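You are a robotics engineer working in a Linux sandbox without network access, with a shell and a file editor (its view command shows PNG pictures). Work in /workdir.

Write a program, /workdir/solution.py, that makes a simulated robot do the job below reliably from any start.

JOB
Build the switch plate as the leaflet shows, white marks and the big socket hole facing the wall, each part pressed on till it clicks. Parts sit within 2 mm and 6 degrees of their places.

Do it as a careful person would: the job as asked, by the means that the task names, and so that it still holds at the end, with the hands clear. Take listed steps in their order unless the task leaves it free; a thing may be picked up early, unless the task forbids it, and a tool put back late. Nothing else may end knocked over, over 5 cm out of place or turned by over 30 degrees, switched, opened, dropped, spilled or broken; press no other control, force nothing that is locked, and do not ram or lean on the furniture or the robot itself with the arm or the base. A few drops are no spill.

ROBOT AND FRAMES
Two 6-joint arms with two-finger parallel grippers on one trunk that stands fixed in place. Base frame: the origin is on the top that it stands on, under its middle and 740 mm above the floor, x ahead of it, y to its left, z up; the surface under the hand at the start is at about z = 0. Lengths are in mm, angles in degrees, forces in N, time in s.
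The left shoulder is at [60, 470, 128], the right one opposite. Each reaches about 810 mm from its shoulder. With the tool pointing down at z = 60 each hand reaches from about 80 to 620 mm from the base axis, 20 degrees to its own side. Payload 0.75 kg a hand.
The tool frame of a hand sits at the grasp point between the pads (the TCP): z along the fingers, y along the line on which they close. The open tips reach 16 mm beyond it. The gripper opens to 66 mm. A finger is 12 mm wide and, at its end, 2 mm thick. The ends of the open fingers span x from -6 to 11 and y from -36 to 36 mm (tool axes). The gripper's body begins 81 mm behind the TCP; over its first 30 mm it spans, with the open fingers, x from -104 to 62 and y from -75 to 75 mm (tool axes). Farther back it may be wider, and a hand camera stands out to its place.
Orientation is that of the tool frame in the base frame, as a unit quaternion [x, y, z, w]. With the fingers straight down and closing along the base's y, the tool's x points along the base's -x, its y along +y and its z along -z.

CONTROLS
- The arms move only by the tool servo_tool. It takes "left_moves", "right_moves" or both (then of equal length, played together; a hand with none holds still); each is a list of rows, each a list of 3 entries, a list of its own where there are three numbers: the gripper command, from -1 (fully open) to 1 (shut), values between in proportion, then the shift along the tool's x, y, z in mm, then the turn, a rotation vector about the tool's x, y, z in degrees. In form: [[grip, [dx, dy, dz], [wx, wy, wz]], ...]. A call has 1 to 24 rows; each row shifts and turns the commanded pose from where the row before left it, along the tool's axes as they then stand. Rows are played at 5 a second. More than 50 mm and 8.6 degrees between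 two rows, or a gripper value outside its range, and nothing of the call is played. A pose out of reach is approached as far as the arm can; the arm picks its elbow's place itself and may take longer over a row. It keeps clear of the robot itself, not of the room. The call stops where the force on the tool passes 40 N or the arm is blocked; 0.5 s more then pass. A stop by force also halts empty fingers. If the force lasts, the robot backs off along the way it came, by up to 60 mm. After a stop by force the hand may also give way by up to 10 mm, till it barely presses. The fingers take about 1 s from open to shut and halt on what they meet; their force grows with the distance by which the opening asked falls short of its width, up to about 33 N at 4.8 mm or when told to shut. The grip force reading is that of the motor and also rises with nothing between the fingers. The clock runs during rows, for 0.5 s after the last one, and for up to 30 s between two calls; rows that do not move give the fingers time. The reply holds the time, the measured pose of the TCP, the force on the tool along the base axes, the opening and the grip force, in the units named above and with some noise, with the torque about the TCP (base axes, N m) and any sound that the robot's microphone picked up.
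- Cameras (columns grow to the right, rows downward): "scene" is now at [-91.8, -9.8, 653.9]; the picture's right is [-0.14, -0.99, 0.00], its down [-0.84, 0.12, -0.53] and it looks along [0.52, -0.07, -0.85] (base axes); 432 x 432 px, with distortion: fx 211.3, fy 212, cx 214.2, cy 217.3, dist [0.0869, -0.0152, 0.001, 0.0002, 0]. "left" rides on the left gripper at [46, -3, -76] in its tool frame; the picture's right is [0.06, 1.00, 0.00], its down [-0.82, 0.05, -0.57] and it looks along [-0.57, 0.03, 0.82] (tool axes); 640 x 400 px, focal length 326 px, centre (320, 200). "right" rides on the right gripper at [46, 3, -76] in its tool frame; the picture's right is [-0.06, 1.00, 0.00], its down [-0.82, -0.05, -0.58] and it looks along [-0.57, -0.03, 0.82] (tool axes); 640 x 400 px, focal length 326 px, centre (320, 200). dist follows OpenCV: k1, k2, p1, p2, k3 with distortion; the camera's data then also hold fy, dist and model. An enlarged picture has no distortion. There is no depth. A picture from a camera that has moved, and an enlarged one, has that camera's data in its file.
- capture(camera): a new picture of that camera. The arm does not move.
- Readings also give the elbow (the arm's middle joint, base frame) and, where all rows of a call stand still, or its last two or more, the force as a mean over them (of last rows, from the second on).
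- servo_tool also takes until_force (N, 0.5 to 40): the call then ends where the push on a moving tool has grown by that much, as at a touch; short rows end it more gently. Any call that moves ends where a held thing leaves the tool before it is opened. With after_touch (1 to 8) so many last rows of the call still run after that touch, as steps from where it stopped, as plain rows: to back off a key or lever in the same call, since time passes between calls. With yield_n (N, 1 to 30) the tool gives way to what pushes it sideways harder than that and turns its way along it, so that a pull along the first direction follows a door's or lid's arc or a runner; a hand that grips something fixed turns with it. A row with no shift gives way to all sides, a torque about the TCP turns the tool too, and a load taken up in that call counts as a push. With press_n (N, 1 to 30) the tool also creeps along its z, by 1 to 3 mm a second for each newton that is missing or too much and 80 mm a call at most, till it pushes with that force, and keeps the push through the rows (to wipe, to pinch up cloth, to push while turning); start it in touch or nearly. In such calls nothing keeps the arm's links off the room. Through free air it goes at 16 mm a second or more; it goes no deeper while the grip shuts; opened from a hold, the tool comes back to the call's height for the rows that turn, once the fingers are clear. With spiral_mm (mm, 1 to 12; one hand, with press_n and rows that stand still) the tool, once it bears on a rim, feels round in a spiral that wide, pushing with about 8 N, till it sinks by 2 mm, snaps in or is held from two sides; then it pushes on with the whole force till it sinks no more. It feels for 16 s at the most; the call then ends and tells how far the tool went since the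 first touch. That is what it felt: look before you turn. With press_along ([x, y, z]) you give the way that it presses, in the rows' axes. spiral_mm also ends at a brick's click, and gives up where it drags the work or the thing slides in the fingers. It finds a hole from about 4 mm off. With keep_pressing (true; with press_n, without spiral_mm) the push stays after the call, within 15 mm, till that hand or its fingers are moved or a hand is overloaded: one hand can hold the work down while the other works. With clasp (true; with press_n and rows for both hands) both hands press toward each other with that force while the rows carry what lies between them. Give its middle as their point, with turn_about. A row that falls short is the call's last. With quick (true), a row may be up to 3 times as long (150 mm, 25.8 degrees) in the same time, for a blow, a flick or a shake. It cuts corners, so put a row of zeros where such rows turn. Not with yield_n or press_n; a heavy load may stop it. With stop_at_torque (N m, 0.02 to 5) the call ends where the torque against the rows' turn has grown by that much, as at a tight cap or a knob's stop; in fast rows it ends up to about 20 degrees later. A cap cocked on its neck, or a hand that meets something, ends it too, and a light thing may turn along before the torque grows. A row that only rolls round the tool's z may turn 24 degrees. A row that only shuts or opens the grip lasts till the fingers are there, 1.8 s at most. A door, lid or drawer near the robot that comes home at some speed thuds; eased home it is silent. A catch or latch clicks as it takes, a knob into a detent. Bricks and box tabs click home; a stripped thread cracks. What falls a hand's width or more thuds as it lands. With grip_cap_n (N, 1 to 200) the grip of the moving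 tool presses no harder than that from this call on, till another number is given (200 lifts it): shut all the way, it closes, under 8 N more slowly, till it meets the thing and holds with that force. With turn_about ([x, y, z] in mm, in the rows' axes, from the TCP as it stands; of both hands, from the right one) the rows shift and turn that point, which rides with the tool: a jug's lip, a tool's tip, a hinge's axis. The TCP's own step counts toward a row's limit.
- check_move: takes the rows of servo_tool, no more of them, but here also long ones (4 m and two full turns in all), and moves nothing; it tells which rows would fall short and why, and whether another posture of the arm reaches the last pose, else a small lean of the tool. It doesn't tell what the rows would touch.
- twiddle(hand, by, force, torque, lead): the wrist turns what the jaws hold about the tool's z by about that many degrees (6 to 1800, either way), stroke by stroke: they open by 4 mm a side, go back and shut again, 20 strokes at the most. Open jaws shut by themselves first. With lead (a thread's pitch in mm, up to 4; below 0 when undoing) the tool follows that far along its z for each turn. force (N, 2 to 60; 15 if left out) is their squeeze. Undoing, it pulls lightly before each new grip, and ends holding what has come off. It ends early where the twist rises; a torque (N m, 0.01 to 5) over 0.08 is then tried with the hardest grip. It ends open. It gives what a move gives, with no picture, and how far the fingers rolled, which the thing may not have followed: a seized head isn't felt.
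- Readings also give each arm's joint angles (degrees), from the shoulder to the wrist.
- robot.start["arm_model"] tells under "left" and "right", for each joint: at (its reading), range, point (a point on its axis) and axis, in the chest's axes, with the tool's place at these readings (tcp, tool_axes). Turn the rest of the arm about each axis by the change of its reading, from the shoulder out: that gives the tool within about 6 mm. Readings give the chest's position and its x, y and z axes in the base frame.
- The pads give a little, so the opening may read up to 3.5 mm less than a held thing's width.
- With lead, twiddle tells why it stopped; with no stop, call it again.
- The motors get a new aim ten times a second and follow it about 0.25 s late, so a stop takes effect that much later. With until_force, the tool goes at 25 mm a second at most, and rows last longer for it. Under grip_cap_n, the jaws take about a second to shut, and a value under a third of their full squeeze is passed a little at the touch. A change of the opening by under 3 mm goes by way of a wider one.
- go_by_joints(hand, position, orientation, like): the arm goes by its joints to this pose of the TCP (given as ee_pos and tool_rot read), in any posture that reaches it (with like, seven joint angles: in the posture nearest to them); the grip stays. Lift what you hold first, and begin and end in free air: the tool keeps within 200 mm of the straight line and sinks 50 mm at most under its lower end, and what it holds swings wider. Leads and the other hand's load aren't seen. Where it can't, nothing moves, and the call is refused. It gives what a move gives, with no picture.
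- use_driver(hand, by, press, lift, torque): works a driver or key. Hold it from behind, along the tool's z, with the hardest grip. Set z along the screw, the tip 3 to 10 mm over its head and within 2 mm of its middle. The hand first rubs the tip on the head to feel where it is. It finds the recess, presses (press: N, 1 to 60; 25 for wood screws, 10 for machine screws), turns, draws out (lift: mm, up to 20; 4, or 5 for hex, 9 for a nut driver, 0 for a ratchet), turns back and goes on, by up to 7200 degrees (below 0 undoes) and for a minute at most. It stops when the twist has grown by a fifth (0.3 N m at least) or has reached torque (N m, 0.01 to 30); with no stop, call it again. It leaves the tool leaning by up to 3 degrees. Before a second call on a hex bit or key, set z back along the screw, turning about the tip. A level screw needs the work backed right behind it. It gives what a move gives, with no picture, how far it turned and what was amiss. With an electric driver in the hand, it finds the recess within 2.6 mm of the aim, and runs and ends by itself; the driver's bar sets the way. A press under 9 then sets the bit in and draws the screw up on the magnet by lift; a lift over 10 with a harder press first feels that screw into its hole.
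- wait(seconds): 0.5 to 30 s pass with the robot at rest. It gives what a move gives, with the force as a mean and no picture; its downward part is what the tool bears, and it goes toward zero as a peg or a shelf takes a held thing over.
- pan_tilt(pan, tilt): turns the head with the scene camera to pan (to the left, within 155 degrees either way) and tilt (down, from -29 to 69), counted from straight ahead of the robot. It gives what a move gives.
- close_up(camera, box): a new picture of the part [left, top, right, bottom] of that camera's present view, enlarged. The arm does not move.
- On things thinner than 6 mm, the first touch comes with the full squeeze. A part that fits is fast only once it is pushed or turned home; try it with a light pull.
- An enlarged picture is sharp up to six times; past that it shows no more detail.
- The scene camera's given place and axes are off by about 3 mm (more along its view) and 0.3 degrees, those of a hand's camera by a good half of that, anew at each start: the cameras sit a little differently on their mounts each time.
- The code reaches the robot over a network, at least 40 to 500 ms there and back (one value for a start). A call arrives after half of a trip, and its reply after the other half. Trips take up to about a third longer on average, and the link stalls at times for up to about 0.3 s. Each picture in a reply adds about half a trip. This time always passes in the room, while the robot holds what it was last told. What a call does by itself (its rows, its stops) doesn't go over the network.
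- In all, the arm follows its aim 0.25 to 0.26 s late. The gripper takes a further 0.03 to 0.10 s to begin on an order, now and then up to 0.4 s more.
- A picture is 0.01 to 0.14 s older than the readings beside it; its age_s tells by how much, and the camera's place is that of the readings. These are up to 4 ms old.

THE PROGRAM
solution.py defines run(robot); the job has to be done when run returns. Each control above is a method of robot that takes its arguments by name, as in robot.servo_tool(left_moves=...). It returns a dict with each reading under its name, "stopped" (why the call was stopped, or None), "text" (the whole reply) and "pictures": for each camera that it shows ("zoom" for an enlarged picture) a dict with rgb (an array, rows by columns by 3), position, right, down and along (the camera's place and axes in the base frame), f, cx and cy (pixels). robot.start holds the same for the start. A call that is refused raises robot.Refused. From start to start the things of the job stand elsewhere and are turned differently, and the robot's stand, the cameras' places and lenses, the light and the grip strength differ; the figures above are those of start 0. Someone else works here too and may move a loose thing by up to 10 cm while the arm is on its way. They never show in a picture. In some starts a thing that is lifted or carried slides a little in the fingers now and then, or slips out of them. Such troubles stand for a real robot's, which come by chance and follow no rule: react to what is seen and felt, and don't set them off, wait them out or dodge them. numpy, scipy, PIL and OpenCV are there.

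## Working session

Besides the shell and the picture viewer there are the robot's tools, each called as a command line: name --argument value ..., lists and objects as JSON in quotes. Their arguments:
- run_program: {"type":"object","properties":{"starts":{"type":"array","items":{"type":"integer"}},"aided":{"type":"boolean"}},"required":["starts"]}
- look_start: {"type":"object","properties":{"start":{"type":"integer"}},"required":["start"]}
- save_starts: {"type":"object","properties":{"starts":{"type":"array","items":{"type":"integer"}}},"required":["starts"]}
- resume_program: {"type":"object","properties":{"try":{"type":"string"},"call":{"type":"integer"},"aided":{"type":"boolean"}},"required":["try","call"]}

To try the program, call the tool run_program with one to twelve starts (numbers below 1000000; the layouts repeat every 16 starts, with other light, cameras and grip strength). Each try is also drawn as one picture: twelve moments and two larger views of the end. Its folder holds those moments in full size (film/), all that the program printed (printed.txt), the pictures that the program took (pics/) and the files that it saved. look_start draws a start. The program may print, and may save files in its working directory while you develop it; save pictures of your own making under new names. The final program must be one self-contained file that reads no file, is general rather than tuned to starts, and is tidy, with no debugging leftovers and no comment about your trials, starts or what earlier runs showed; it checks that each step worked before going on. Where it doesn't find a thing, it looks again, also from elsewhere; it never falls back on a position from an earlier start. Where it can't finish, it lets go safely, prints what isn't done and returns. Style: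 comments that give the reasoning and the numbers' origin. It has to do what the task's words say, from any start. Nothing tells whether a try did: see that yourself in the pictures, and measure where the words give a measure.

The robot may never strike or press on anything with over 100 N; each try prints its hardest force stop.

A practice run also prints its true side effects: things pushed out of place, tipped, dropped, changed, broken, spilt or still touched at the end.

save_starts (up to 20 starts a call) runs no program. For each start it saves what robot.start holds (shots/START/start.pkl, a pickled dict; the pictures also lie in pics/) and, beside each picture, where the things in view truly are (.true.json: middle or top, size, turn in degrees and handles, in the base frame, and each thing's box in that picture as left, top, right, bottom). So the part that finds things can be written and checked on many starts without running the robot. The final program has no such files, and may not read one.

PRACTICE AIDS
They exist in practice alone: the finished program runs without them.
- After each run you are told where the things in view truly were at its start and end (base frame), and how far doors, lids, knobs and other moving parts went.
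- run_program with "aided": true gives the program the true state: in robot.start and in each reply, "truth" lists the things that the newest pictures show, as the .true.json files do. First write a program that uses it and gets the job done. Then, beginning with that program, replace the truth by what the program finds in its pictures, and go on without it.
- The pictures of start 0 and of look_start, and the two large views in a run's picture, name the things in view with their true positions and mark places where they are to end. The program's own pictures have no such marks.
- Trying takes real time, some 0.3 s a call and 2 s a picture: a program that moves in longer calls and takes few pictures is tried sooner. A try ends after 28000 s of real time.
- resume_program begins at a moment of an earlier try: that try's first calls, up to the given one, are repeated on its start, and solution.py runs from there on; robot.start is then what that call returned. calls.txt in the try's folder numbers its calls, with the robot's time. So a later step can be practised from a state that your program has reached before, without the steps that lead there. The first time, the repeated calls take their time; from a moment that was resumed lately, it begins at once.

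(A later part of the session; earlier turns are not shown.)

```bash
cd /workdir && cat src/45_scene.py src/50_moves.py
```

```text
# ---------------------------------------------------------------- the table, from the head

ON_TABLE = (9, 9, 0.01, 0.01, 0.01, 9)   # spread of a fit in which a thing stays level
FREE = (15, 15, 15, 10, 10, 10)          # and of one in which it doesn't


class Scene:
    """What the scene camera finds on the table: good to some 5 mm, the hand cameras do the rest."""

    # Pan and tilt of the head: the whole table, then to either side for a second look.
    GAZES = ((-10, 55), (-40, 55), (25, 55), (-10, 68))

    def __init__(self, robot):
        self.robot = robot
        self.gaze = self.view = self.first_view = self.frame = None
        self.loose, self.built, self.strange = [], [], []
        self.fixtures = list(ROBOT_BULK)

    def look(self, gaze):
        if gaze != self.gaze:
            self.robot.pan_tilt(pan=gaze[0], tilt=gaze[1])
            self.robot.wait(seconds=0.5)
        self.gaze, self.zooms = gaze, []
        self.view = View(self.robot.capture(camera="scene")["pictures"]["scene"])

    def zoom(self, points):
        for view in self.zooms:
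            if view.f > 5 * self.view.f and view.inside(view.project(points)).all():
                return view
        self.zooms.append(self.view.close_up(self.robot, "scene", points))
        return self.zooms[-1]

    def boxes(self, without=None):
        things = [thing for thing in self.loose + self.built if thing is not without]
        return self.fixtures + self.strange + [box for thing in things for box in thing.boxes()]

    def solids(self, without=None):
        """What may hide a thing from a camera."""
        things = [thing for thing in self.loose + self.built if thing is not without]
        return [solid for thing in things for solid in thing.shape.solids_at(thing.T, 0.3)]

    def find_fixtures(self):
        for gaze in self.GAZES:
            self.look(gaze)
            self.frame = self.find_frame()
            if self.frame is not None:
                self.fixtures += [Box(*ends, self.frame) for ends in FRAME_BULK]
                self.fixtures += self.find_leaflet() + self.find_bin()
                self.first_view = self.view
                return
        raise Trouble("the frame is nowhere to be seen")

    def find_frame(self):
        grid = itertools.product(range(120, 560, 80), range(-380, 260, 80), range(-118, -60, 7))
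        ranked = sweep(self.view, frame_shape(coarse=True),
                       [flat_pose(x, y, FRAME_TOP, yaw) for x, y, yaw in grid], 50, 5)
        for _, T, swing in ranked[:4]:
            T = slid(self.view, T, swing)
            view = self.zoom(Box((-116, -65, -33), (116, 36, 0), T).corners(20))
            best = sweep(view, FRAME, [T @ pose(turn=(0, 0, a)) for a in range(-8, 9, 2)], 20, 2)[0]
            T = Fit([view], FRAME, slid(view, *best[1:]), ON_TABLE, (4, 2, 1.5, 1)).T
            if Fit([view], FRAME, T, FREE, (2, 1.5, 1)).share > 0.7:
                return flat_pose(*T[:3, 3], yaw_of(T))
        return None

    def find_leaflet(self):
        shape = leaflet_shape()
        grid = itertools.product(range(420, 780, 60), range(-320, 160, 60), range(-110, -69, 4))
        score, T, swing = sweep(self.view, shape, [flat_pose(x, y, 0, a) for x, y, a in grid], 40, 5)[0]
        T = Fit([self.view], shape, slid(self.view, T, swing), ON_TABLE, (12, 8)).T
        return [Box((-213, -5, -130), (213, 300, 3), T @ LEAFLET_LEAN)] if score > 0.6 else []

    def find_bin(self):
        """The yellow bin stands where the table, and a spot 60 mm above it, both look yellow."""
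        tint = self.view.log[..., 1] - self.view.log[..., 2]
        yellow = (tint - np.median(tint) > 0.45).astype(np.uint8)
        count, labels, stats, _ = cv2.connectedComponentsWithStats(yellow)
        if count < 2:
            return []
        largest = labels == 1 + stats[1:, cv2.CC_STAT_AREA].argmax()
        hull = cv2.convexHull(cv2.findNonZero(largest.astype(np.uint8)))
        yellow = cv2.fillConvexPoly(np.zeros_like(yellow), hull, 1)
        cells = np.dstack(np.meshgrid(range(0, 900, 5), range(-700, 700, 5), 0.0))
        low, high = (self.view.sample(yellow, self.view.project(cells + (0, 0, z))) for z in (0, 60))
        foot = cells[(low > 0) & (high > 0)]
        if len(foot) < 200:
            return []
        # Behind the bin the table is hidden, so its 150 x 235 x 125 mm count from the near corner.
        x = foot[:, 0].min()
        y = min(foot[foot[:, 0] < x + 60, 1], key=abs)
        return [Box((-15, -85, 0), (245, 85, 128), pose((x, y + 70 * np.sign(y), 0)))]

    def dark_pixels(self, boxes):
        """The pixels much darker than the table around them, except those of the boxes."""
        wood = cv2.morphologyEx(self.view.rgb, cv2.MORPH_CLOSE, np.ones((25, 25), np.uint8))
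        # Red and green are what the rockers' colours lack and the wooden things don't.
        ratio = ((self.view.rgb + 5.0) / (cv2.medianBlur(wood, 21) + 5.0))[..., :2].min(axis=2)
        pixels = np.argwhere(ratio < 0.58)[:, ::-1]
        x, y, _ = self.view.on_level(pixels, 15).T
        return self.outside(pixels[(x > -70) & (x < 800) & (np.abs(y) < 680)], boxes, 6)

    def outside(self, pixels, boxes, margin):
        solids = [box.solid(margin) for box in boxes]
        return pixels[~hidden(self.view.T[:3, 3], self.view.on_level(pixels, 0), solids)]

    def densest(self, pixels):
        """The middle of the thickest cluster of pixels, if it is large enough to be a part."""
        dense = np.zeros(self.view.rgb.shape[:2], np.float32)
        dense[pixels[:, 1], pixels[:, 0]] = 1
        _, peak, _, pixel = cv2.minMaxLoc(cv2.GaussianBlur(dense, (0, 0), self.view.f / 70))
        return pixel if peak > 0.2 else None

    def unchanged(self, earlier, points):
        """Whether the picture around the points is still as in an earlier view."""
        if gap(earlier.T, self.view.T)[1] > 0.05:
            return False
        pixels = self.view.project(points)
        (left, top), (right, bottom) = np.clip(
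            [pixels.min(axis=0) - 2, pixels.max(axis=0) + 3], 0, None).astype(int)
        change = cv2.blur(self.view.log - earlier.log, (3, 3))
        change = change[top:bottom, left:right] - np.median(change, axis=(0, 1))
        return change.size > 0 and np.abs(change).max() < 0.15

    def survey(self, arms, gaze=GAZES[0], afresh=False):
        """Brings the list of loose parts up to date; only what has changed is looked at closely."""
        earlier = self.view
        self.look(gaze)
        self.loose = [t for t in self.loose if not afresh and self.unchanged(earlier, t.outline())]
        self.strange = [b for b in self.strange if not afresh and self.unchanged(earlier, b.corners())]
        pixels = self.dark_pixels(self.boxes() + [box for arm in arms for box in arm.boxes(25)])
        if not any(thing.form == "cover" for thing in self.loose + self.built):
            self.loose += self.find_cover(pixels)
        for _ in range(16):
            pixels = self.outside(pixels, self.boxes(), 8)
            pixel = self.densest(pixels)
            if pixel is None:
                break
            spot = self.view.on_level(pixel, 18)
            thing = recognise(self.zoom(corners(spot - 45, spot + 45)), spot, self.solids())
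            if thing:
                self.loose.append(thing)
                pixels = pixels[np.linalg.norm(pixels - pixel, axis=1) > 2]
            else:
                self.strange.append(Box(spot - (28, 28, 18), spot + (28, 28, 24)))

    def find_fallen(self, name, arms):
        """Looks for a part in any attitude, on the frame too, wherever something dark is new."""
        known = [box for thing in self.loose + self.built for box in thing.boxes()]
        pixels = self.dark_pixels(ROBOT_BULK + known + [box for arm in arms for box in arm.boxes(25)])
        first, now = self.first_view, self.view.log[pixels[:, 1], pixels[:, 0]]
        before = first.sample(first.log, first.project(self.view.on_level(pixels, 25)))
        pixels = pixels[(before - now).max(axis=1) > 0.3]
        if name == "cover":
            found = self.find_cover(pixels) or self.find_cover(pixels, 55)
        else:
            fits = []
            while len(fits) < 4 and (pixel := self.densest(pixels)):
                pixels = pixels[np.linalg.norm(pixels - pixel, axis=1) > self.view.f / 20]
                spot = self.view.on_level(pixel, 15)
                spot += self.support(corners(spot - 15, spot + 15))
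                view = self.zoom(corners(spot - 45, spot + 45))
                blockers = self.solids() + FRAME.solids_at(self.frame)
                fits.append(any_attitude(view, name, spot, 20, blockers))
                keep("fallen", view, (name.split()[-1], fits[-1].T), blockers=blockers); trace("fallen", name, spot, fits[-1].share, fits[-1].count, show(fits[-1].T), tilt_of(fits[-1].T))
            found = [Thing(name, fit.T) for fit in sorted(fits, key=Fit.merit)[-1:] if fit.share > 0.55]
        for thing in found:
            thing.T = pose(self.support(thing.outline())) @ thing.T
            self.strange = [box for box in self.strange
                            if min(own.distance(box.T[:3, 3]) for own in thing.boxes()) > 25]
            self.loose.append(thing)

    def support(self, points):
        """The shift along the line of sight that lays the points on the table or on what is there."""
        ray = points.mean(axis=0) - self.view.T[:3, 3]
        shifts = np.outer(np.arange(70.0, -1, -1) - points[:, 2].min(), ray / ray[2])
        boxes = self.fixtures + [box for thing in self.loose + self.built for box in thing.boxes()]
        gaps = np.min([box.distance(points + shifts[:, None]) for box in boxes], axis=(0, 2))
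        return shifts[np.argmax(gaps < 0) if gaps.min() < 0 else -1]

    def free_spots(self, thing):
        """Places between the arms where the table is bare: x, y and the room around them."""
        spots = np.array(list(itertools.product(range(110, 400, 25), range(-200, 151, 25), [10.0])))
        room = np.min([box.distance(spots) for box in self.boxes(thing)], axis=0)
        radius = np.linalg.norm(thing.outline(T=np.eye(4))[:, :2], axis=1).max()
        stretch = np.hypot(spots[:, 0] - 60, np.abs(spots[:, 1]) + 470)
        order = np.argsort(np.maximum(stretch, 530) - np.minimum(room, radius + 60))
        return [(*spots[k, :2], room[k]) for k in order if room[k] > radius + 15][:12]

    def find_cover(self, pixels, height=10):
        mask = np.zeros(self.view.rgb.shape[:2], np.uint8)
        mask[pixels[:, 1], pixels[:, 0]] = 1
        count, labels = cv2.connectedComponents(cv2.dilate(mask, np.ones((3, 3), np.uint8)))
        shape, behind = SHAPES["cover"], [Box(*FRAME_BULK[0], self.frame).solid(1)]
        for label in range(1, count):
            spots = self.view.on_level(pixels[labels[pixels[:, 1], pixels[:, 0]] == label], height + 8)
            (x, y), sides, _ = cv2.minAreaRect(spots[:, :2].astype(np.float32))
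            if max(sides) < 150:
                continue
            poses = [flat_pose(x, y, height, yaw) for yaw in range(0, 180, 4)]
            T = slid(self.view, *sweep(self.view, shape, poses, 60, 5, behind)[0][1:])
            view = self.zoom(Thing("cover", T).outline(20))
            poses = [T @ pose(turn=turn) for turn in
                     itertools.product(range(-16, 17, 8), range(-8, 9, 4), range(-8, 9, 2))]
            fits = [Fit([view], shape, slid(view, *found[1:]), (9, 9, 5, 6, 4, 4), (5, 3, 2, 1.2), behind)
                    for found in sweep(view, shape, poses, 20, 2.5, behind)[:4]]
            best = max(fits, key=lambda fit: fit.share)
            if best.share > 0.55:
                return [Thing("cover", best.T)]
        return []


def recognise(view, spot, blockers, forms=("socket", "switch", "regulator", "knob"), reach=25):
    """The part that stands near the spot, or None."""
    fits = {}
    for form in forms:
        shape = SHAPES[form]
        poses = [flat_pose(*spot[:2], 0, yaw) for yaw in range(0, 360, 30 if form == "knob" else 9)]
        for _, T, swing in sweep(view, shape, poses, reach, 1.6, blockers)[:2]:
            T = slid(view, T, swing)
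            for reaches in ((3, 2), (2,)):
                T = Fit([view], shape, face_mark(view, shape, T), ON_TABLE, reaches, blockers).T
            fits[Fit([view], shape, face_mark(view, shape, T), ON_TABLE, (1.5, 1), blockers)] = form
    best = max(fits, key=lambda fit: fit.share, default=None)
    if DEBUG is not None: DEBUG.append((spot, [(f[:3], round(k.share, 2)) for k, f in fits.items()]))
    if best is None or best.share < 0.62:
        return None
    colour = rocker_colour(view, best.T) + " " if fits[best] == "switch" else ""
    return Thing(colour + fits[best], best.T)


def any_attitude(view, name, spot, reach, blockers):
    """The best fit of a part near the spot, however it lies; attitudes are tried 15 degrees apart."""
    thing = Thing(name, np.eye(4))
    spins = [pose(turn=(0, 0, spin)) @ pose(-thing.middle())
             for spin in range(0, 180, 180 if name == "knob" else 15)]
    poses = [pose(spot, (0, 0, yaw)) @ pose(turn=(0, tilt, 0)) @ spin
             for tilt in range(0, 181, 15) for spin in spins
             for yaw in np.linspace(0, 360, 2 + int(23 * np.sin(np.radians(tilt))), endpoint=False)]
    fits = [Fit([view], thing.shape, poses[0], FREE, (2,), blockers)]
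    for _, T, swing in sweep(view, thing.shape, poses, reach, 2, blockers)[:24]:
        T = Fit([view], thing.shape, swing @ T, FREE, (5, 3, 2), blockers).T
        fits.append(Fit([view], thing.shape, T, FREE, (2, 1.5, 1), blockers))
    return max(fits, key=Fit.merit)


def rocker_colour(view, T):
    """The colour of a switch; its white mark tells the colour of the light."""
    rocker, mark = (view.sample(view.log, view.project(apply(T, points))).mean(axis=0)
                    for points in (corners((-5, -14, 36.5), (5, 5, 36.5)), SHAPES["switch"].white))
    red, green, blue = rocker - mark
    return "red" if red - green > 0.3 else "blue" if blue - red > 0.3 else "black"


# ---------------------------------------------------------------- getting about

def leaning(at, yaw, tilt):
    """A pose whose z points down, but for a tilt toward the direction yaw."""
    return pose(at, (0, 0, yaw)) @ pose(turn=(0, 180 - tilt, 0))


# A hand's camera sees past its fingers along this line, 19 degrees off the tool's z.
SIGHT = pose((46, 0, -76), (0, -19, 0))
ROOM = 20.0   # clearance on the way: the hand trails its aim and rests up to a centimetre off it


class Mover:
    """Takes the hands from place to place around everything that the scene holds."""

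    def __init__(self, robot):
        self.robot = Listener(robot)
        self.scene = Scene(self.robot)
        self.left, self.right = self.arms = Arm(self.robot, "left"), Arm(self.robot, "right")

    def obstacles(self, arm, without=None):
        other = self.left if arm is self.right else self.right
        return self.scene.boxes(without) + other.boxes(15)

    @staticmethod
    def parking(arm, aside=False):
        """Ahead of its own shoulder a hand hides little from the scene camera; aside, other things."""
        inward = -130 * aside * np.sign(arm.chain.shoulder[1])
        return arm.joints_for(leaning(arm.chain.shoulder + (240, inward, 122), 0, 0))

    def park(self, aside=False):
        """Parks both hands, the one farther out first."""
        goals = {arm: self.parking(arm, aside) for arm in self.arms}
        for arm in sorted(goals, key=lambda arm: -abs(arm.q[0])):
            if np.abs(arm.q - goals[arm]).max() > 6:
                self.travel(arm, arm.tool(goals[arm]))

    def travel(self, arm, T):
        """Goes by the joints, which passes no singular posture; over or around what's in the way."""
        goal, boxes = arm.joints_for(T), self.obstacles(arm)
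        load = [arm.load.outline(T=arm.held)] if arm.load else []

        def room(path):
            return min(arm.clearance(q, boxes, arm.width, load) for q in path)

        def above(q, height):
            """The posture that much higher, drawn toward the shoulder if it has to be."""
            high = raised(arm.tool(q), height)
            inward = unit((arm.chain.shoulder - high[:3, 3]) * (1, 1, 0))
            postures = (arm.joints_for(pose(inward * k) @ high) for k in range(0, 200, 20))
            return next(filter(arm.allows, postures), q)

        needed = min(ROOM, room([arm.q, goal]) - 2)
        ways = [[]] + [[above(arm.q, height), *middle, above(goal, height)]
                       for middle in ([], [self.parking(arm)]) for height in (30, 70, 140)]
        for way in ways:
            path = self.steps(arm, [arm.q, *way, goal])
            if room(path) >= needed:
                arm.follow(path)
                arm.anchor()
                return
        raise Trouble(f"the {arm.side} arm has no clear way")

    @staticmethod
    def steps(arm, postures):
        """Postures for the rows, at up to 180 mm/s and 35 degrees/s, easing in and out."""
        lengths = [0.0]
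        for a, b in zip(postures, postures[1:]):
            tools = [arm.tool(q) for q in np.linspace(a, b, 9)]
            rows = 8 * max(max(np.divide(gap(*pair), (36, 7))) for pair in zip(tools, tools[1:]))
            lengths.append(lengths[-1] + rows + 1e-6)
        count = int(lengths[-1]) + 4
        speed = np.minimum(np.minimum(np.arange(count), np.arange(count)[::-1]) + 0.5, 3)
        along = np.cumsum(speed) / speed.sum() * lengths[-1]
        return np.column_stack([np.interp(along, lengths, joint) for joint in np.transpose(postures)])

    def lookouts(self, arm, target, distances, room):
        """Tool poses that the arm can take, with the target in its camera's free sight."""
        boxes = self.obstacles(arm)
        for distance, lean, yaw, spin in itertools.product(
                distances, (19, 35, 50), range(-180, 180, 20), (0, -30, 30)):
            T = leaning(target, yaw, lean) @ pose((0, 0, -distance), (0, 0, spin)) @ inv(SIGHT)
            q = arm.joints_for(T)
            if arm.allows(q) and abs(q[3]) < 70 and arm.clearance(q, boxes, OPEN) > room:
                yield T

    def calibrate(self, arm):
        """Looks at the frame from five unlike postures, to learn how the arm's readings are off."""
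        frame = self.scene.frame
        poses = []
        for distance in (260, 320, 390, 470):
            if len(poses) < 25:
                poses += self.lookouts(arm, frame[:3, 3], [distance], 50)
        postures = np.array([arm.joints_for(T) for T in poses]).reshape(-1, 6) * (2, 1, 1, 1, 1, 0.25)
        appeal = -np.linalg.norm(postures - postures.mean(axis=0), axis=1)
        sightings, views, visited = [], [], []
        for _ in range(min(9, len(poses))):
            visited.append(appeal.argmax())
            appeal = np.linalg.norm(postures[:, None] - postures[visited], axis=2).min(axis=1)
            self.travel(arm, poses[visited[-1]])
            views.append(arm.look())
            blockers = arm.fingers(3) + (self.scene.solids() if sightings else [])
            away = unit(frame[:3, 3] - views[-1].T[:3, 3])
            guesses = [pose(away * far) @ frame @ pose(turn=(0, 0, yaw))
                       for far in (-20, -10, 0, 10, 20) for yaw in range(-9, 10, 3)]
            for _, T, swing in sweep(views[-1], FRAME, guesses, 75, 2.5, blockers)[:1]:
                T = Fit(views[-1:], FRAME, swing @ T, FREE, (5, 3, 2), blockers).T
                arm.read(self.robot.wait(seconds=0.5))
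                view = arm.look(Box((-116, -62, -33), (116, 36, 0), T).corners(5))
                fit = Fit([view], FRAME, T, FREE, (3, 2, 1, 0.6), blockers)
                keep("cal", view, ("frame", fit.T), blockers=blockers); trace("cal", arm.side, arm.q, fit.share, show(inv(frame) @ fit.T))
                if fit.share > 0.6:
                    sightings.append((arm.q, inv(view.T) @ fit.T))
                    arm.fit_offsets(sightings, frame)
            if len(sightings) == 5:
                break
        if len(sightings) < 3:
            raise Trouble(f"the {arm.side} hand's camera doesn't find the frame")
        arm.fit_mount(views)
        arm.fit_offsets(sightings, frame)
        arm.calibrated = True
```

```bash
cd /workdir && cat src/15_box.py src/30_chain.py src/32_bulk.py src/35_arm.py
```

```text
class Box:
    """The room that something takes up."""

    def __init__(self, low, high, T=np.eye(4)):
        self.T = T @ pose(np.add(low, high) / 2)
        self.half = np.subtract(high, low) / 2

    def distance(self, points):
        beyond = np.abs((points - self.T[:3, 3]) @ self.T[:3, :3]) - self.half
        return np.linalg.norm(np.maximum(beyond, 0), axis=-1) + np.minimum(beyond.max(axis=-1), 0)

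    def corners(self, margin=0.0):
        return apply(self.T, corners(-self.half - margin, self.half + margin))

    def solid(self, margin=0.0):
        """Its six planes: normal and offset."""
        normals = np.vstack([self.T[:3, :3].T, -self.T[:3, :3].T])
        return np.column_stack([normals, normals @ self.T[:3, 3] + np.tile(self.half, 2) + margin])


# ---------------------------------------------------------------- the arms

class Chain:
    """An arm's kinematics: waist, shoulder, elbow, forearm roll, wrist pitch, tool roll."""

    REAL = [0, 1, 3, 4, 5, 6]  # the arm model lists a third joint that doesn't move

    def __init__(self, start, side):
        model = start["arm_model"][side]
        at, self.range, axes, points = (
            np.array(model[key], float)[self.REAL] for key in ("at", "range", "axis", "point"))
        self.mirror = np.sign(axes[0, 2])
        self.shoulder = points[1] + start["chest position"]
        upper = points[2] - points[1]
        self.upper = np.linalg.norm(upper)
        self.fore = np.linalg.norm(points[4] - points[2])
        self.hand = np.linalg.norm(model["tcp"] - points[4])
        outward = pose(turn=(0, 0, self.mirror * at[0]))[:3, 0]
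        self.crook = np.degrees(np.arctan2(upper @ outward, upper[2])) - at[1]

    def links(self, q):
        """The poses of elbow, wrist and tool."""
        elbow = (pose(self.shoulder, (0, 0, self.mirror * q[0]))
                 @ pose(turn=(0, q[1] + self.crook, 0))
                 @ pose((0, 0, self.upper), (0, q[2] - self.crook, 0)))
        wrist = (elbow @ pose((0, 0, self.fore), (0, 0, self.mirror * q[3]))
                 @ pose(turn=(0, q[4], 0)))
        return elbow, wrist, wrist @ pose((0, 0, self.hand), (0, 0, self.mirror * q[5]))

    def forward(self, q):
        return self.links(q)[2]

    def jacobian(self, q, point=(0, 0, 0)):
        """Shift of a point of the tool, and the tool's turn, per degree of each joint."""
        elbow, wrist, tool = self.links(q)
        axes = np.array([(0, 0, self.mirror), elbow[:3, 1], elbow[:3, 1], self.mirror * elbow[:3, 2],
                         wrist[:3, 1], self.mirror * wrist[:3, 2]])
        through = np.array([self.shoulder] * 2 + [elbow[:3, 3]] + [wrist[:3, 3]] * 3)
        return np.hstack([np.radians(np.cross(axes, apply(tool, point) - through)), axes]).T

    def solve(self, T):
        """The joint angles, elbow up, for a tool pose; out of reach the elbow comes out straight."""
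        x, y, z = T[:3, 3] - self.hand * T[:3, 2] - self.shoulder
        waist = np.arctan2(y, x)
        bend = np.arccos(np.clip((x * x + y * y + z * z - self.upper ** 2 - self.fore ** 2)
                                 / (2 * self.upper * self.fore), -1, 1))
        lean = (np.arctan2(np.hypot(x, y), z)
                - np.arctan2(self.fore * np.sin(bend), self.upper + self.fore * np.cos(bend)))
        waist, bend, lean = np.degrees([waist, bend, lean])
        R = (pose(turn=(0, 0, waist)) @ pose(turn=(0, lean + bend, 0)))[:3, :3].T @ T[:3, :3]
        roll, pitch, spin = np.degrees([np.arctan2(R[1, 2], R[0, 2]),
                                        np.arccos(np.clip(R[2, 2], -1, 1)),
                                        np.arctan2(R[2, 1], -R[2, 0])])
        return np.array([self.mirror * waist, lean - self.crook, bend + self.crook,
                         self.mirror * roll, pitch, self.mirror * spin])


# The robot's fixed parts, measured in the scene picture: the camera's pole, which leans back from
# its foot, and each arm's plate and turret.
ROBOT_BULK = [Box((-55, -55, 0), (55, 55, 14)), Box((-42, -42, 0), (42, 42, 70)),
              Box((-32, -32, 0), (32, 32, 420), pose((0, 0, 30), (0, -28, 0)))] + [
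    Box(*ends, pose((60, y, 0))) for y in (-470, 470)
    for ends in (((-260, -104, 0), (104, 104, 24)), ((-260, -72, 0), (72, 72, 160)))]


# The hand behind its fingers, in the tool's axes: the rail with the camera, the bracket on the other
# side, and the motor. The outer measures are the robot's data; the rest was seen in the scene picture.
HAND_BULK = [((-32, -75, -120), (32, 75, -81)), ((20, -20, -115), (62, 20, -66)),
             ((-108, -34, -155), (-30, 34, -81)), ((-36, -36, -230), (36, 36, -111))]
HAND_POINTS = np.vstack([list(itertools.product(*np.linspace(*ends, 4).T)) for ends in HAND_BULK])


class Trouble(Exception):
    """A step didn't work as it should."""


class Listener:
    """Passes calls on to the robot, and keeps count of the latched parts by the sounds it hears."""

    def __init__(self, robot):
        self.robot, self.start, self.Refused = robot, robot.start, robot.Refused
        self.latched = 0

    def __getattr__(self, control):
        def call(**arguments):
            reply = getattr(self.robot, control)(**arguments)
            for line in reply.get("text", "").splitlines():
                if line.startswith("heard"):
                    self.latched += line.count("snap") + line.count("click") - line.count("pop")
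            return reply

        return call


class Arm:
    """Moves one hand to true poses.

    The readings are off by an angle for each joint, which calibrate() finds. Each joint is a soft
    spring with friction: within BAND of its aim it only creeps (time constant CREEP), and it rests
    'bias' off its aim, by gravity and because rows aren't played exactly. The bias is estimated
    from how the joint answers each call.
    """

    BAND = np.array([0.2, 1.1, 0.45, 0.15, 0.35, 0.25])    # degrees, from step responses
    CREEP = np.array([4.0, 16.0, 6.0, 2.5, 4.0, 3.0])      # seconds, likewise
    STIFFNESS = np.array([0.75, 4.6, 3.96, 1.36, 0.65, 0.18])   # N m per degree, from the force readings

    def __init__(self, robot, side):
        self.robot, self.side = robot, side
        self.chain = Chain(robot.start, side)
        self.offsets, self.base, self.calibrated = np.zeros(6), np.eye(4), False
        self.opening = OPEN   # what the fingers are told
        self.load = self.held = None   # the thing in the fingers, and its pose in the tool's axes
        self.read(robot.start)
        picture = robot.start["pictures"].get(side) or robot.capture(camera=side)["pictures"][side]
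        self.camera = View(picture)
        self.mount = inv(self.chain.forward(self.q)) @ self.camera.T
        self.lose_aim()

    def read(self, reply):
        # Joint angles come rounded to 0.1 degrees, which is 0.8 mm at the hand; the position
        # reading is finer, so the angles are moved the least that makes them agree with it.
        q = np.array(reply[self.side + "_joint angles"], float)[Chain.REAL]
        miss = reply[self.side + "_ee_pos"] - self.chain.forward(q)[:3, 3]
        self.q = q + np.linalg.pinv(self.chain.jacobian(q)[:3]) @ miss
        self.width = reply[self.side + "_width"]
        self.force = np.array(reply.get(self.side + "_mean force", reply[self.side + "_wrist_force"]))
        self.time, self.stopped = reply["time"], reply["stopped"]
        self.reply = reply  # DEBUG

    def tool(self, q):
        return self.base @ self.chain.forward(q + self.offsets)

    @property
    def T(self):
        """Where the tool truly is."""
        return self.tool(self.q)

    def joints_for(self, T):
        return self.chain.solve(inv(self.base) @ T) - self.offsets

    def allows(self, q):
        """Whether a posture keeps off the joints' limits and off a straight elbow or wrist."""
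        low, high = self.chain.range.T
        return bool(np.all((q > low + 6) & (q < high - 6)) and q[4] > 12
                    and min(q[2], q[2] + self.offsets[2]) > self.chain.crook + 14)

    def boxes(self, margin=0.0):
        elbow, _, tool = (self.base @ T for T in self.chain.links(self.q + self.offsets))
        upper = elbow @ pose(turn=(0, self.chain.crook - self.q[2] - self.offsets[2], 0))
        parts = [(ends, tool) for ends in HAND_BULK + [((-25, -60, -81), (25, 60, 16))]]
        parts += [(((-35, -35, -35), (35, 35, self.chain.fore)), elbow),
                  (((-35, -45, -self.chain.upper), (35, 45, 35)), upper)]
        return [Box(np.subtract(low, margin), np.add(high, margin), T) for (low, high), T in parts]

    def clearance(self, q, boxes, width, load=()):
        """The least gap between the boxes or the table and this arm, with points of its load."""
        elbow, _, tool = (self.base @ T for T in self.chain.links(q + self.offsets))
        forearm = [(0, 0, z) for z in np.linspace(0, self.chain.fore, 8)]
        groups = [(apply(tool, np.vstack([finger_points(width), *load])), 0),
                  (apply(tool, HAND_POINTS), 10), (apply(elbow, forearm), 50)]
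        points = np.vstack([points for points, _ in groups])
        padding = np.concatenate([np.full(len(points), pad) for points, pad in groups])
        return np.min([points[:, 2]] + [box.distance(points) for box in boxes] - padding)

    # ---- moving

    def sag(self):
        """How far gravity holds the joints off their aim, as measured at rest."""
        reach = np.hypot(*(self.chain.links(self.q)[1][:2, 3] - self.chain.shoulder[:2]))
        return np.array([0, 0.15 + 0.002 * reach, 0.3, 0, 0, 0])

    def lose_aim(self):
        """After a stop the robot's aim, where the next row starts, is only known to be near."""
        self.aim, self.bias, self.doubt = self.chain.forward(self.q), self.sag(), np.full(6, 0.5 ** 2)

    def anchor(self):
        """Makes the aim exactly known, by a move to where the hand already is. For free air only."""
        aim = self.chain.forward(self.q - self.sag())
        try:
            self.read(self.robot.go_by_joints(
                hand=self.side, position=aim[:3, 3].tolist(),
                orientation=Rotation.from_matrix(aim[:3, :3]).as_quat().tolist(),
                like=np.insert(self.q, 2, 0).tolist()))
        except self.robot.Refused:
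            trace("anchor refused")
            return
        self.aim, self.bias, self.doubt = aim, self.sag(), np.full(6, 0.1 ** 2)

    def play(self, aims, free=True):
        """Sends the joints' aims as rows; in free air it learns the bias from the answer."""
        rows, grip = [], float(np.clip(1 - 2 * self.opening / OPEN, -1, 1))
        for aim in map(self.chain.forward, aims):
            distance, angle = gap(self.aim, aim)
            for left in range(int(max(distance / 45, angle / 8)) + 1, 0, -1):
                step = inv(self.aim) @ aim
                shift, turn = np.round(step[:3, 3] / left, 3), np.round(turn_of(step) / left, 3)
                rows.append([grip, shift.tolist(), turn.tolist()])
                self.aim = self.aim @ pose(shift, turn)
        before, since = self.q, self.time
        for first in range(0, len(rows), 24):
            try:
                self.read(self.robot.servo_tool(**{self.side + "_moves": rows[first:first + 24]}))
            except self.robot.Refused as refusal:
                self.stopped = str(refusal)
            if self.load and self.width < 12:   # no part is held by less than 19 mm
                lost, self.load = self.load, None
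                self.lose_aim()
                raise Trouble(f"the {lost.name} has slipped out of the fingers")
            if self.stopped:
                self.lose_aim()
                raise Trouble(f"the {self.side} arm was stopped: {self.stopped}")
        self.doubt += len(aims) * np.square([0.015, 0.02, 0.03, 0.03, 0.04, 0.03])
        if free:
            self.learn(aims[-1], before, min(self.time - since, 0.2 * len(rows) + 1.2))

    def learn(self, aim, before, seconds):
        """A Kalman step on the bias, from how far the joints went against how far they should."""
        share = 1 - np.exp(-seconds / self.CREEP)
        pull = aim + self.bias - before
        held = np.clip(pull, -self.BAND, self.BAND)
        surprise = self.q - before - (pull - held) - share * held
        slid = (pull != held) | (np.abs(surprise) > share * self.BAND + 0.15)
        slope = np.where(slid, 1, share)
        noise = np.where(slid, 0.8 * self.BAND, [0.02, 0.025, 0.04, 0.04, 0.04, 0.04]) ** 2
        gain = self.doubt * slope / (self.doubt * slope ** 2 + noise)
        self.bias += gain * surprise
        self.doubt *= 1 - gain * slope

    def follow(self, path, free=True):
        """Passes through the postures, one a row, leading each joint by its friction."""
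        path = np.array([self.q, *path])
        lead = np.clip(3 * np.diff(path, axis=0), -0.7 * self.BAND, 0.7 * self.BAND)
        self.play(path[1:] + lead - self.bias, free)

    def line(self, T, step=20.0, free=True):
        """A straight move that slows down toward its end."""
        change = change_between(self.T, T)
        distance, angle = gap(self.T, T)
        count = int(max(distance / step, angle / 5)) + 2
        self.follow([self.joints_for(changed(self.T, change * np.sin(np.pi / 2 * k / count)))
                     for k in range(1, count + 1)], free)

    def nudge(self, T, point=TIP, free=True):
        """One correction toward T, in which the place of a point of the tool counts most.

        The aim leads each joint so far that it creeps, but doesn't break loose and overshoot.
        """
        weights = np.array([10, 10, 4, 1.5, 1.5, 1.5])
        J = self.chain.jacobian(self.q + self.offsets, point) * weights[:, None]
        wanted = weights * change_between(self.T @ pose(point), T @ pose(point))
        error = np.linalg.solve(J.T @ J + np.diag([3, 3, 6, 3, 3, 1]) ** 2, J.T @ wanted)
        lead = np.clip(0.25 * self.CREEP * error, -0.6 * self.BAND, 0.6 * self.BAND)
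        self.play([self.q + 0.8 * error + lead - self.bias] * 4, free)

    def steer(self, T, reach, shoulder, free):
        """Like nudge, with the height left to the shoulder's given aim; reach is the load's size."""
        point, lever = self.held[:3, 3], np.radians(reach)
        weights = np.array([10, 10, 0.3, 1 + 4 * lever, 1 + 4 * lever, 1 + 8 * lever])
        J = self.chain.jacobian(self.q + self.offsets, point) * weights[:, None]
        wanted = weights * change_between(self.T @ pose(point), T @ pose(point))
        error = np.linalg.solve(J.T @ J + np.diag([3, 1e3, 4, 3, 3, 1]) ** 2, J.T @ wanted)
        aim = self.q + 0.8 * error + np.clip(0.25 * self.CREEP * error, -0.6 * self.BAND, 0.6 * self.BAND)
        aim[1] = shoulder
        bias = self.bias[1]
        self.play([aim - self.bias] * 3, free)
        self.bias[1] = bias

    def push(self, T, force):
        """Holds pose T and pushes the fingertips down, by aiming each spring past it for its torque."""
        lever = np.degrees(self.chain.jacobian(self.q + self.offsets, TIP)[2]) / 1000
        aim = self.joints_for(T) - self.bias - force * lever / self.STIFFNESS
        self.play(np.linspace(self.chain.solve(self.aim), aim, 4)[[1, 2, 3, 3]], free=False)

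    def settle(self, T, within=1.0, tries=6, point=TIP):
        for _ in range(tries):
            if max(gap(self.T @ pose(point), T @ pose(point))) < within:
                break
            self.nudge(T, point)
            trace("  settle", change_between(T @ pose(point), self.T @ pose(point)), self.chain.solve(self.aim) + self.bias - self.q, self.bias)

    def set_fingers(self, opening, free=False):
        """Opens or shuts the fingers while the joints are left without pull, so the hand stays."""
        self.opening = opening
        self.play([self.q - self.bias] * 3, free)

    # ---- looking

    def look(self, points=None):
        """A picture from this hand, enlarged around the points if given, with the true camera."""
        self.camera.T = self.T @ self.mount
        if points is not None:
            return self.camera.close_up(self.robot, self.side, points)
        view = View(self.robot.capture(camera=self.side)["pictures"][self.side])
        view.T = self.camera.T
        return view

    def fingers(self, margin=1.0):
        return finger_shape(self.width).solids_at(self.T, margin)

    def fit_mount(self, views):
        """Finds where the camera sits from where it sees the fingers."""
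        for view in views:
            view.T = self.mount
        fit = Fit(views, finger_shape(self.width), np.eye(4), (2, 2, 2, 0.2, 0.2, 0.2), (4, 3, 2, 1, 0.5))
        trace("mount", show(fit.T), fit.share)
        if fit.share > 0.4:
            self.mount = inv(fit.T) @ self.mount

    def fit_offsets(self, sightings, frame):
        """Finds the joints' offsets from sightings of the frame: (posture, its pose in the camera).

        The shoulder may also shift, because the frame's place is only the scene camera's word.
        """
        def misfits(x):
            errors = [change_between(frame, pose(x[6:]) @ self.chain.forward(q + x[:6]) @ self.mount @ seen)
                      for q, seen in sightings]
            return np.concatenate([np.ravel(errors / np.repeat([0.7, 0.25], 3)), x[:6] / 3, x[6:] / (6, 6, 2)])

        result = least_squares(misfits, np.zeros(9), loss="soft_l1", f_scale=2)
        trace("offsets", result.x, result.fun[:-9].reshape(-1, 6).std(axis=0) * np.repeat([0.7, 0.25], 3))
        self.offsets, self.base = result.x[:6], pose(result.x[6:])
```

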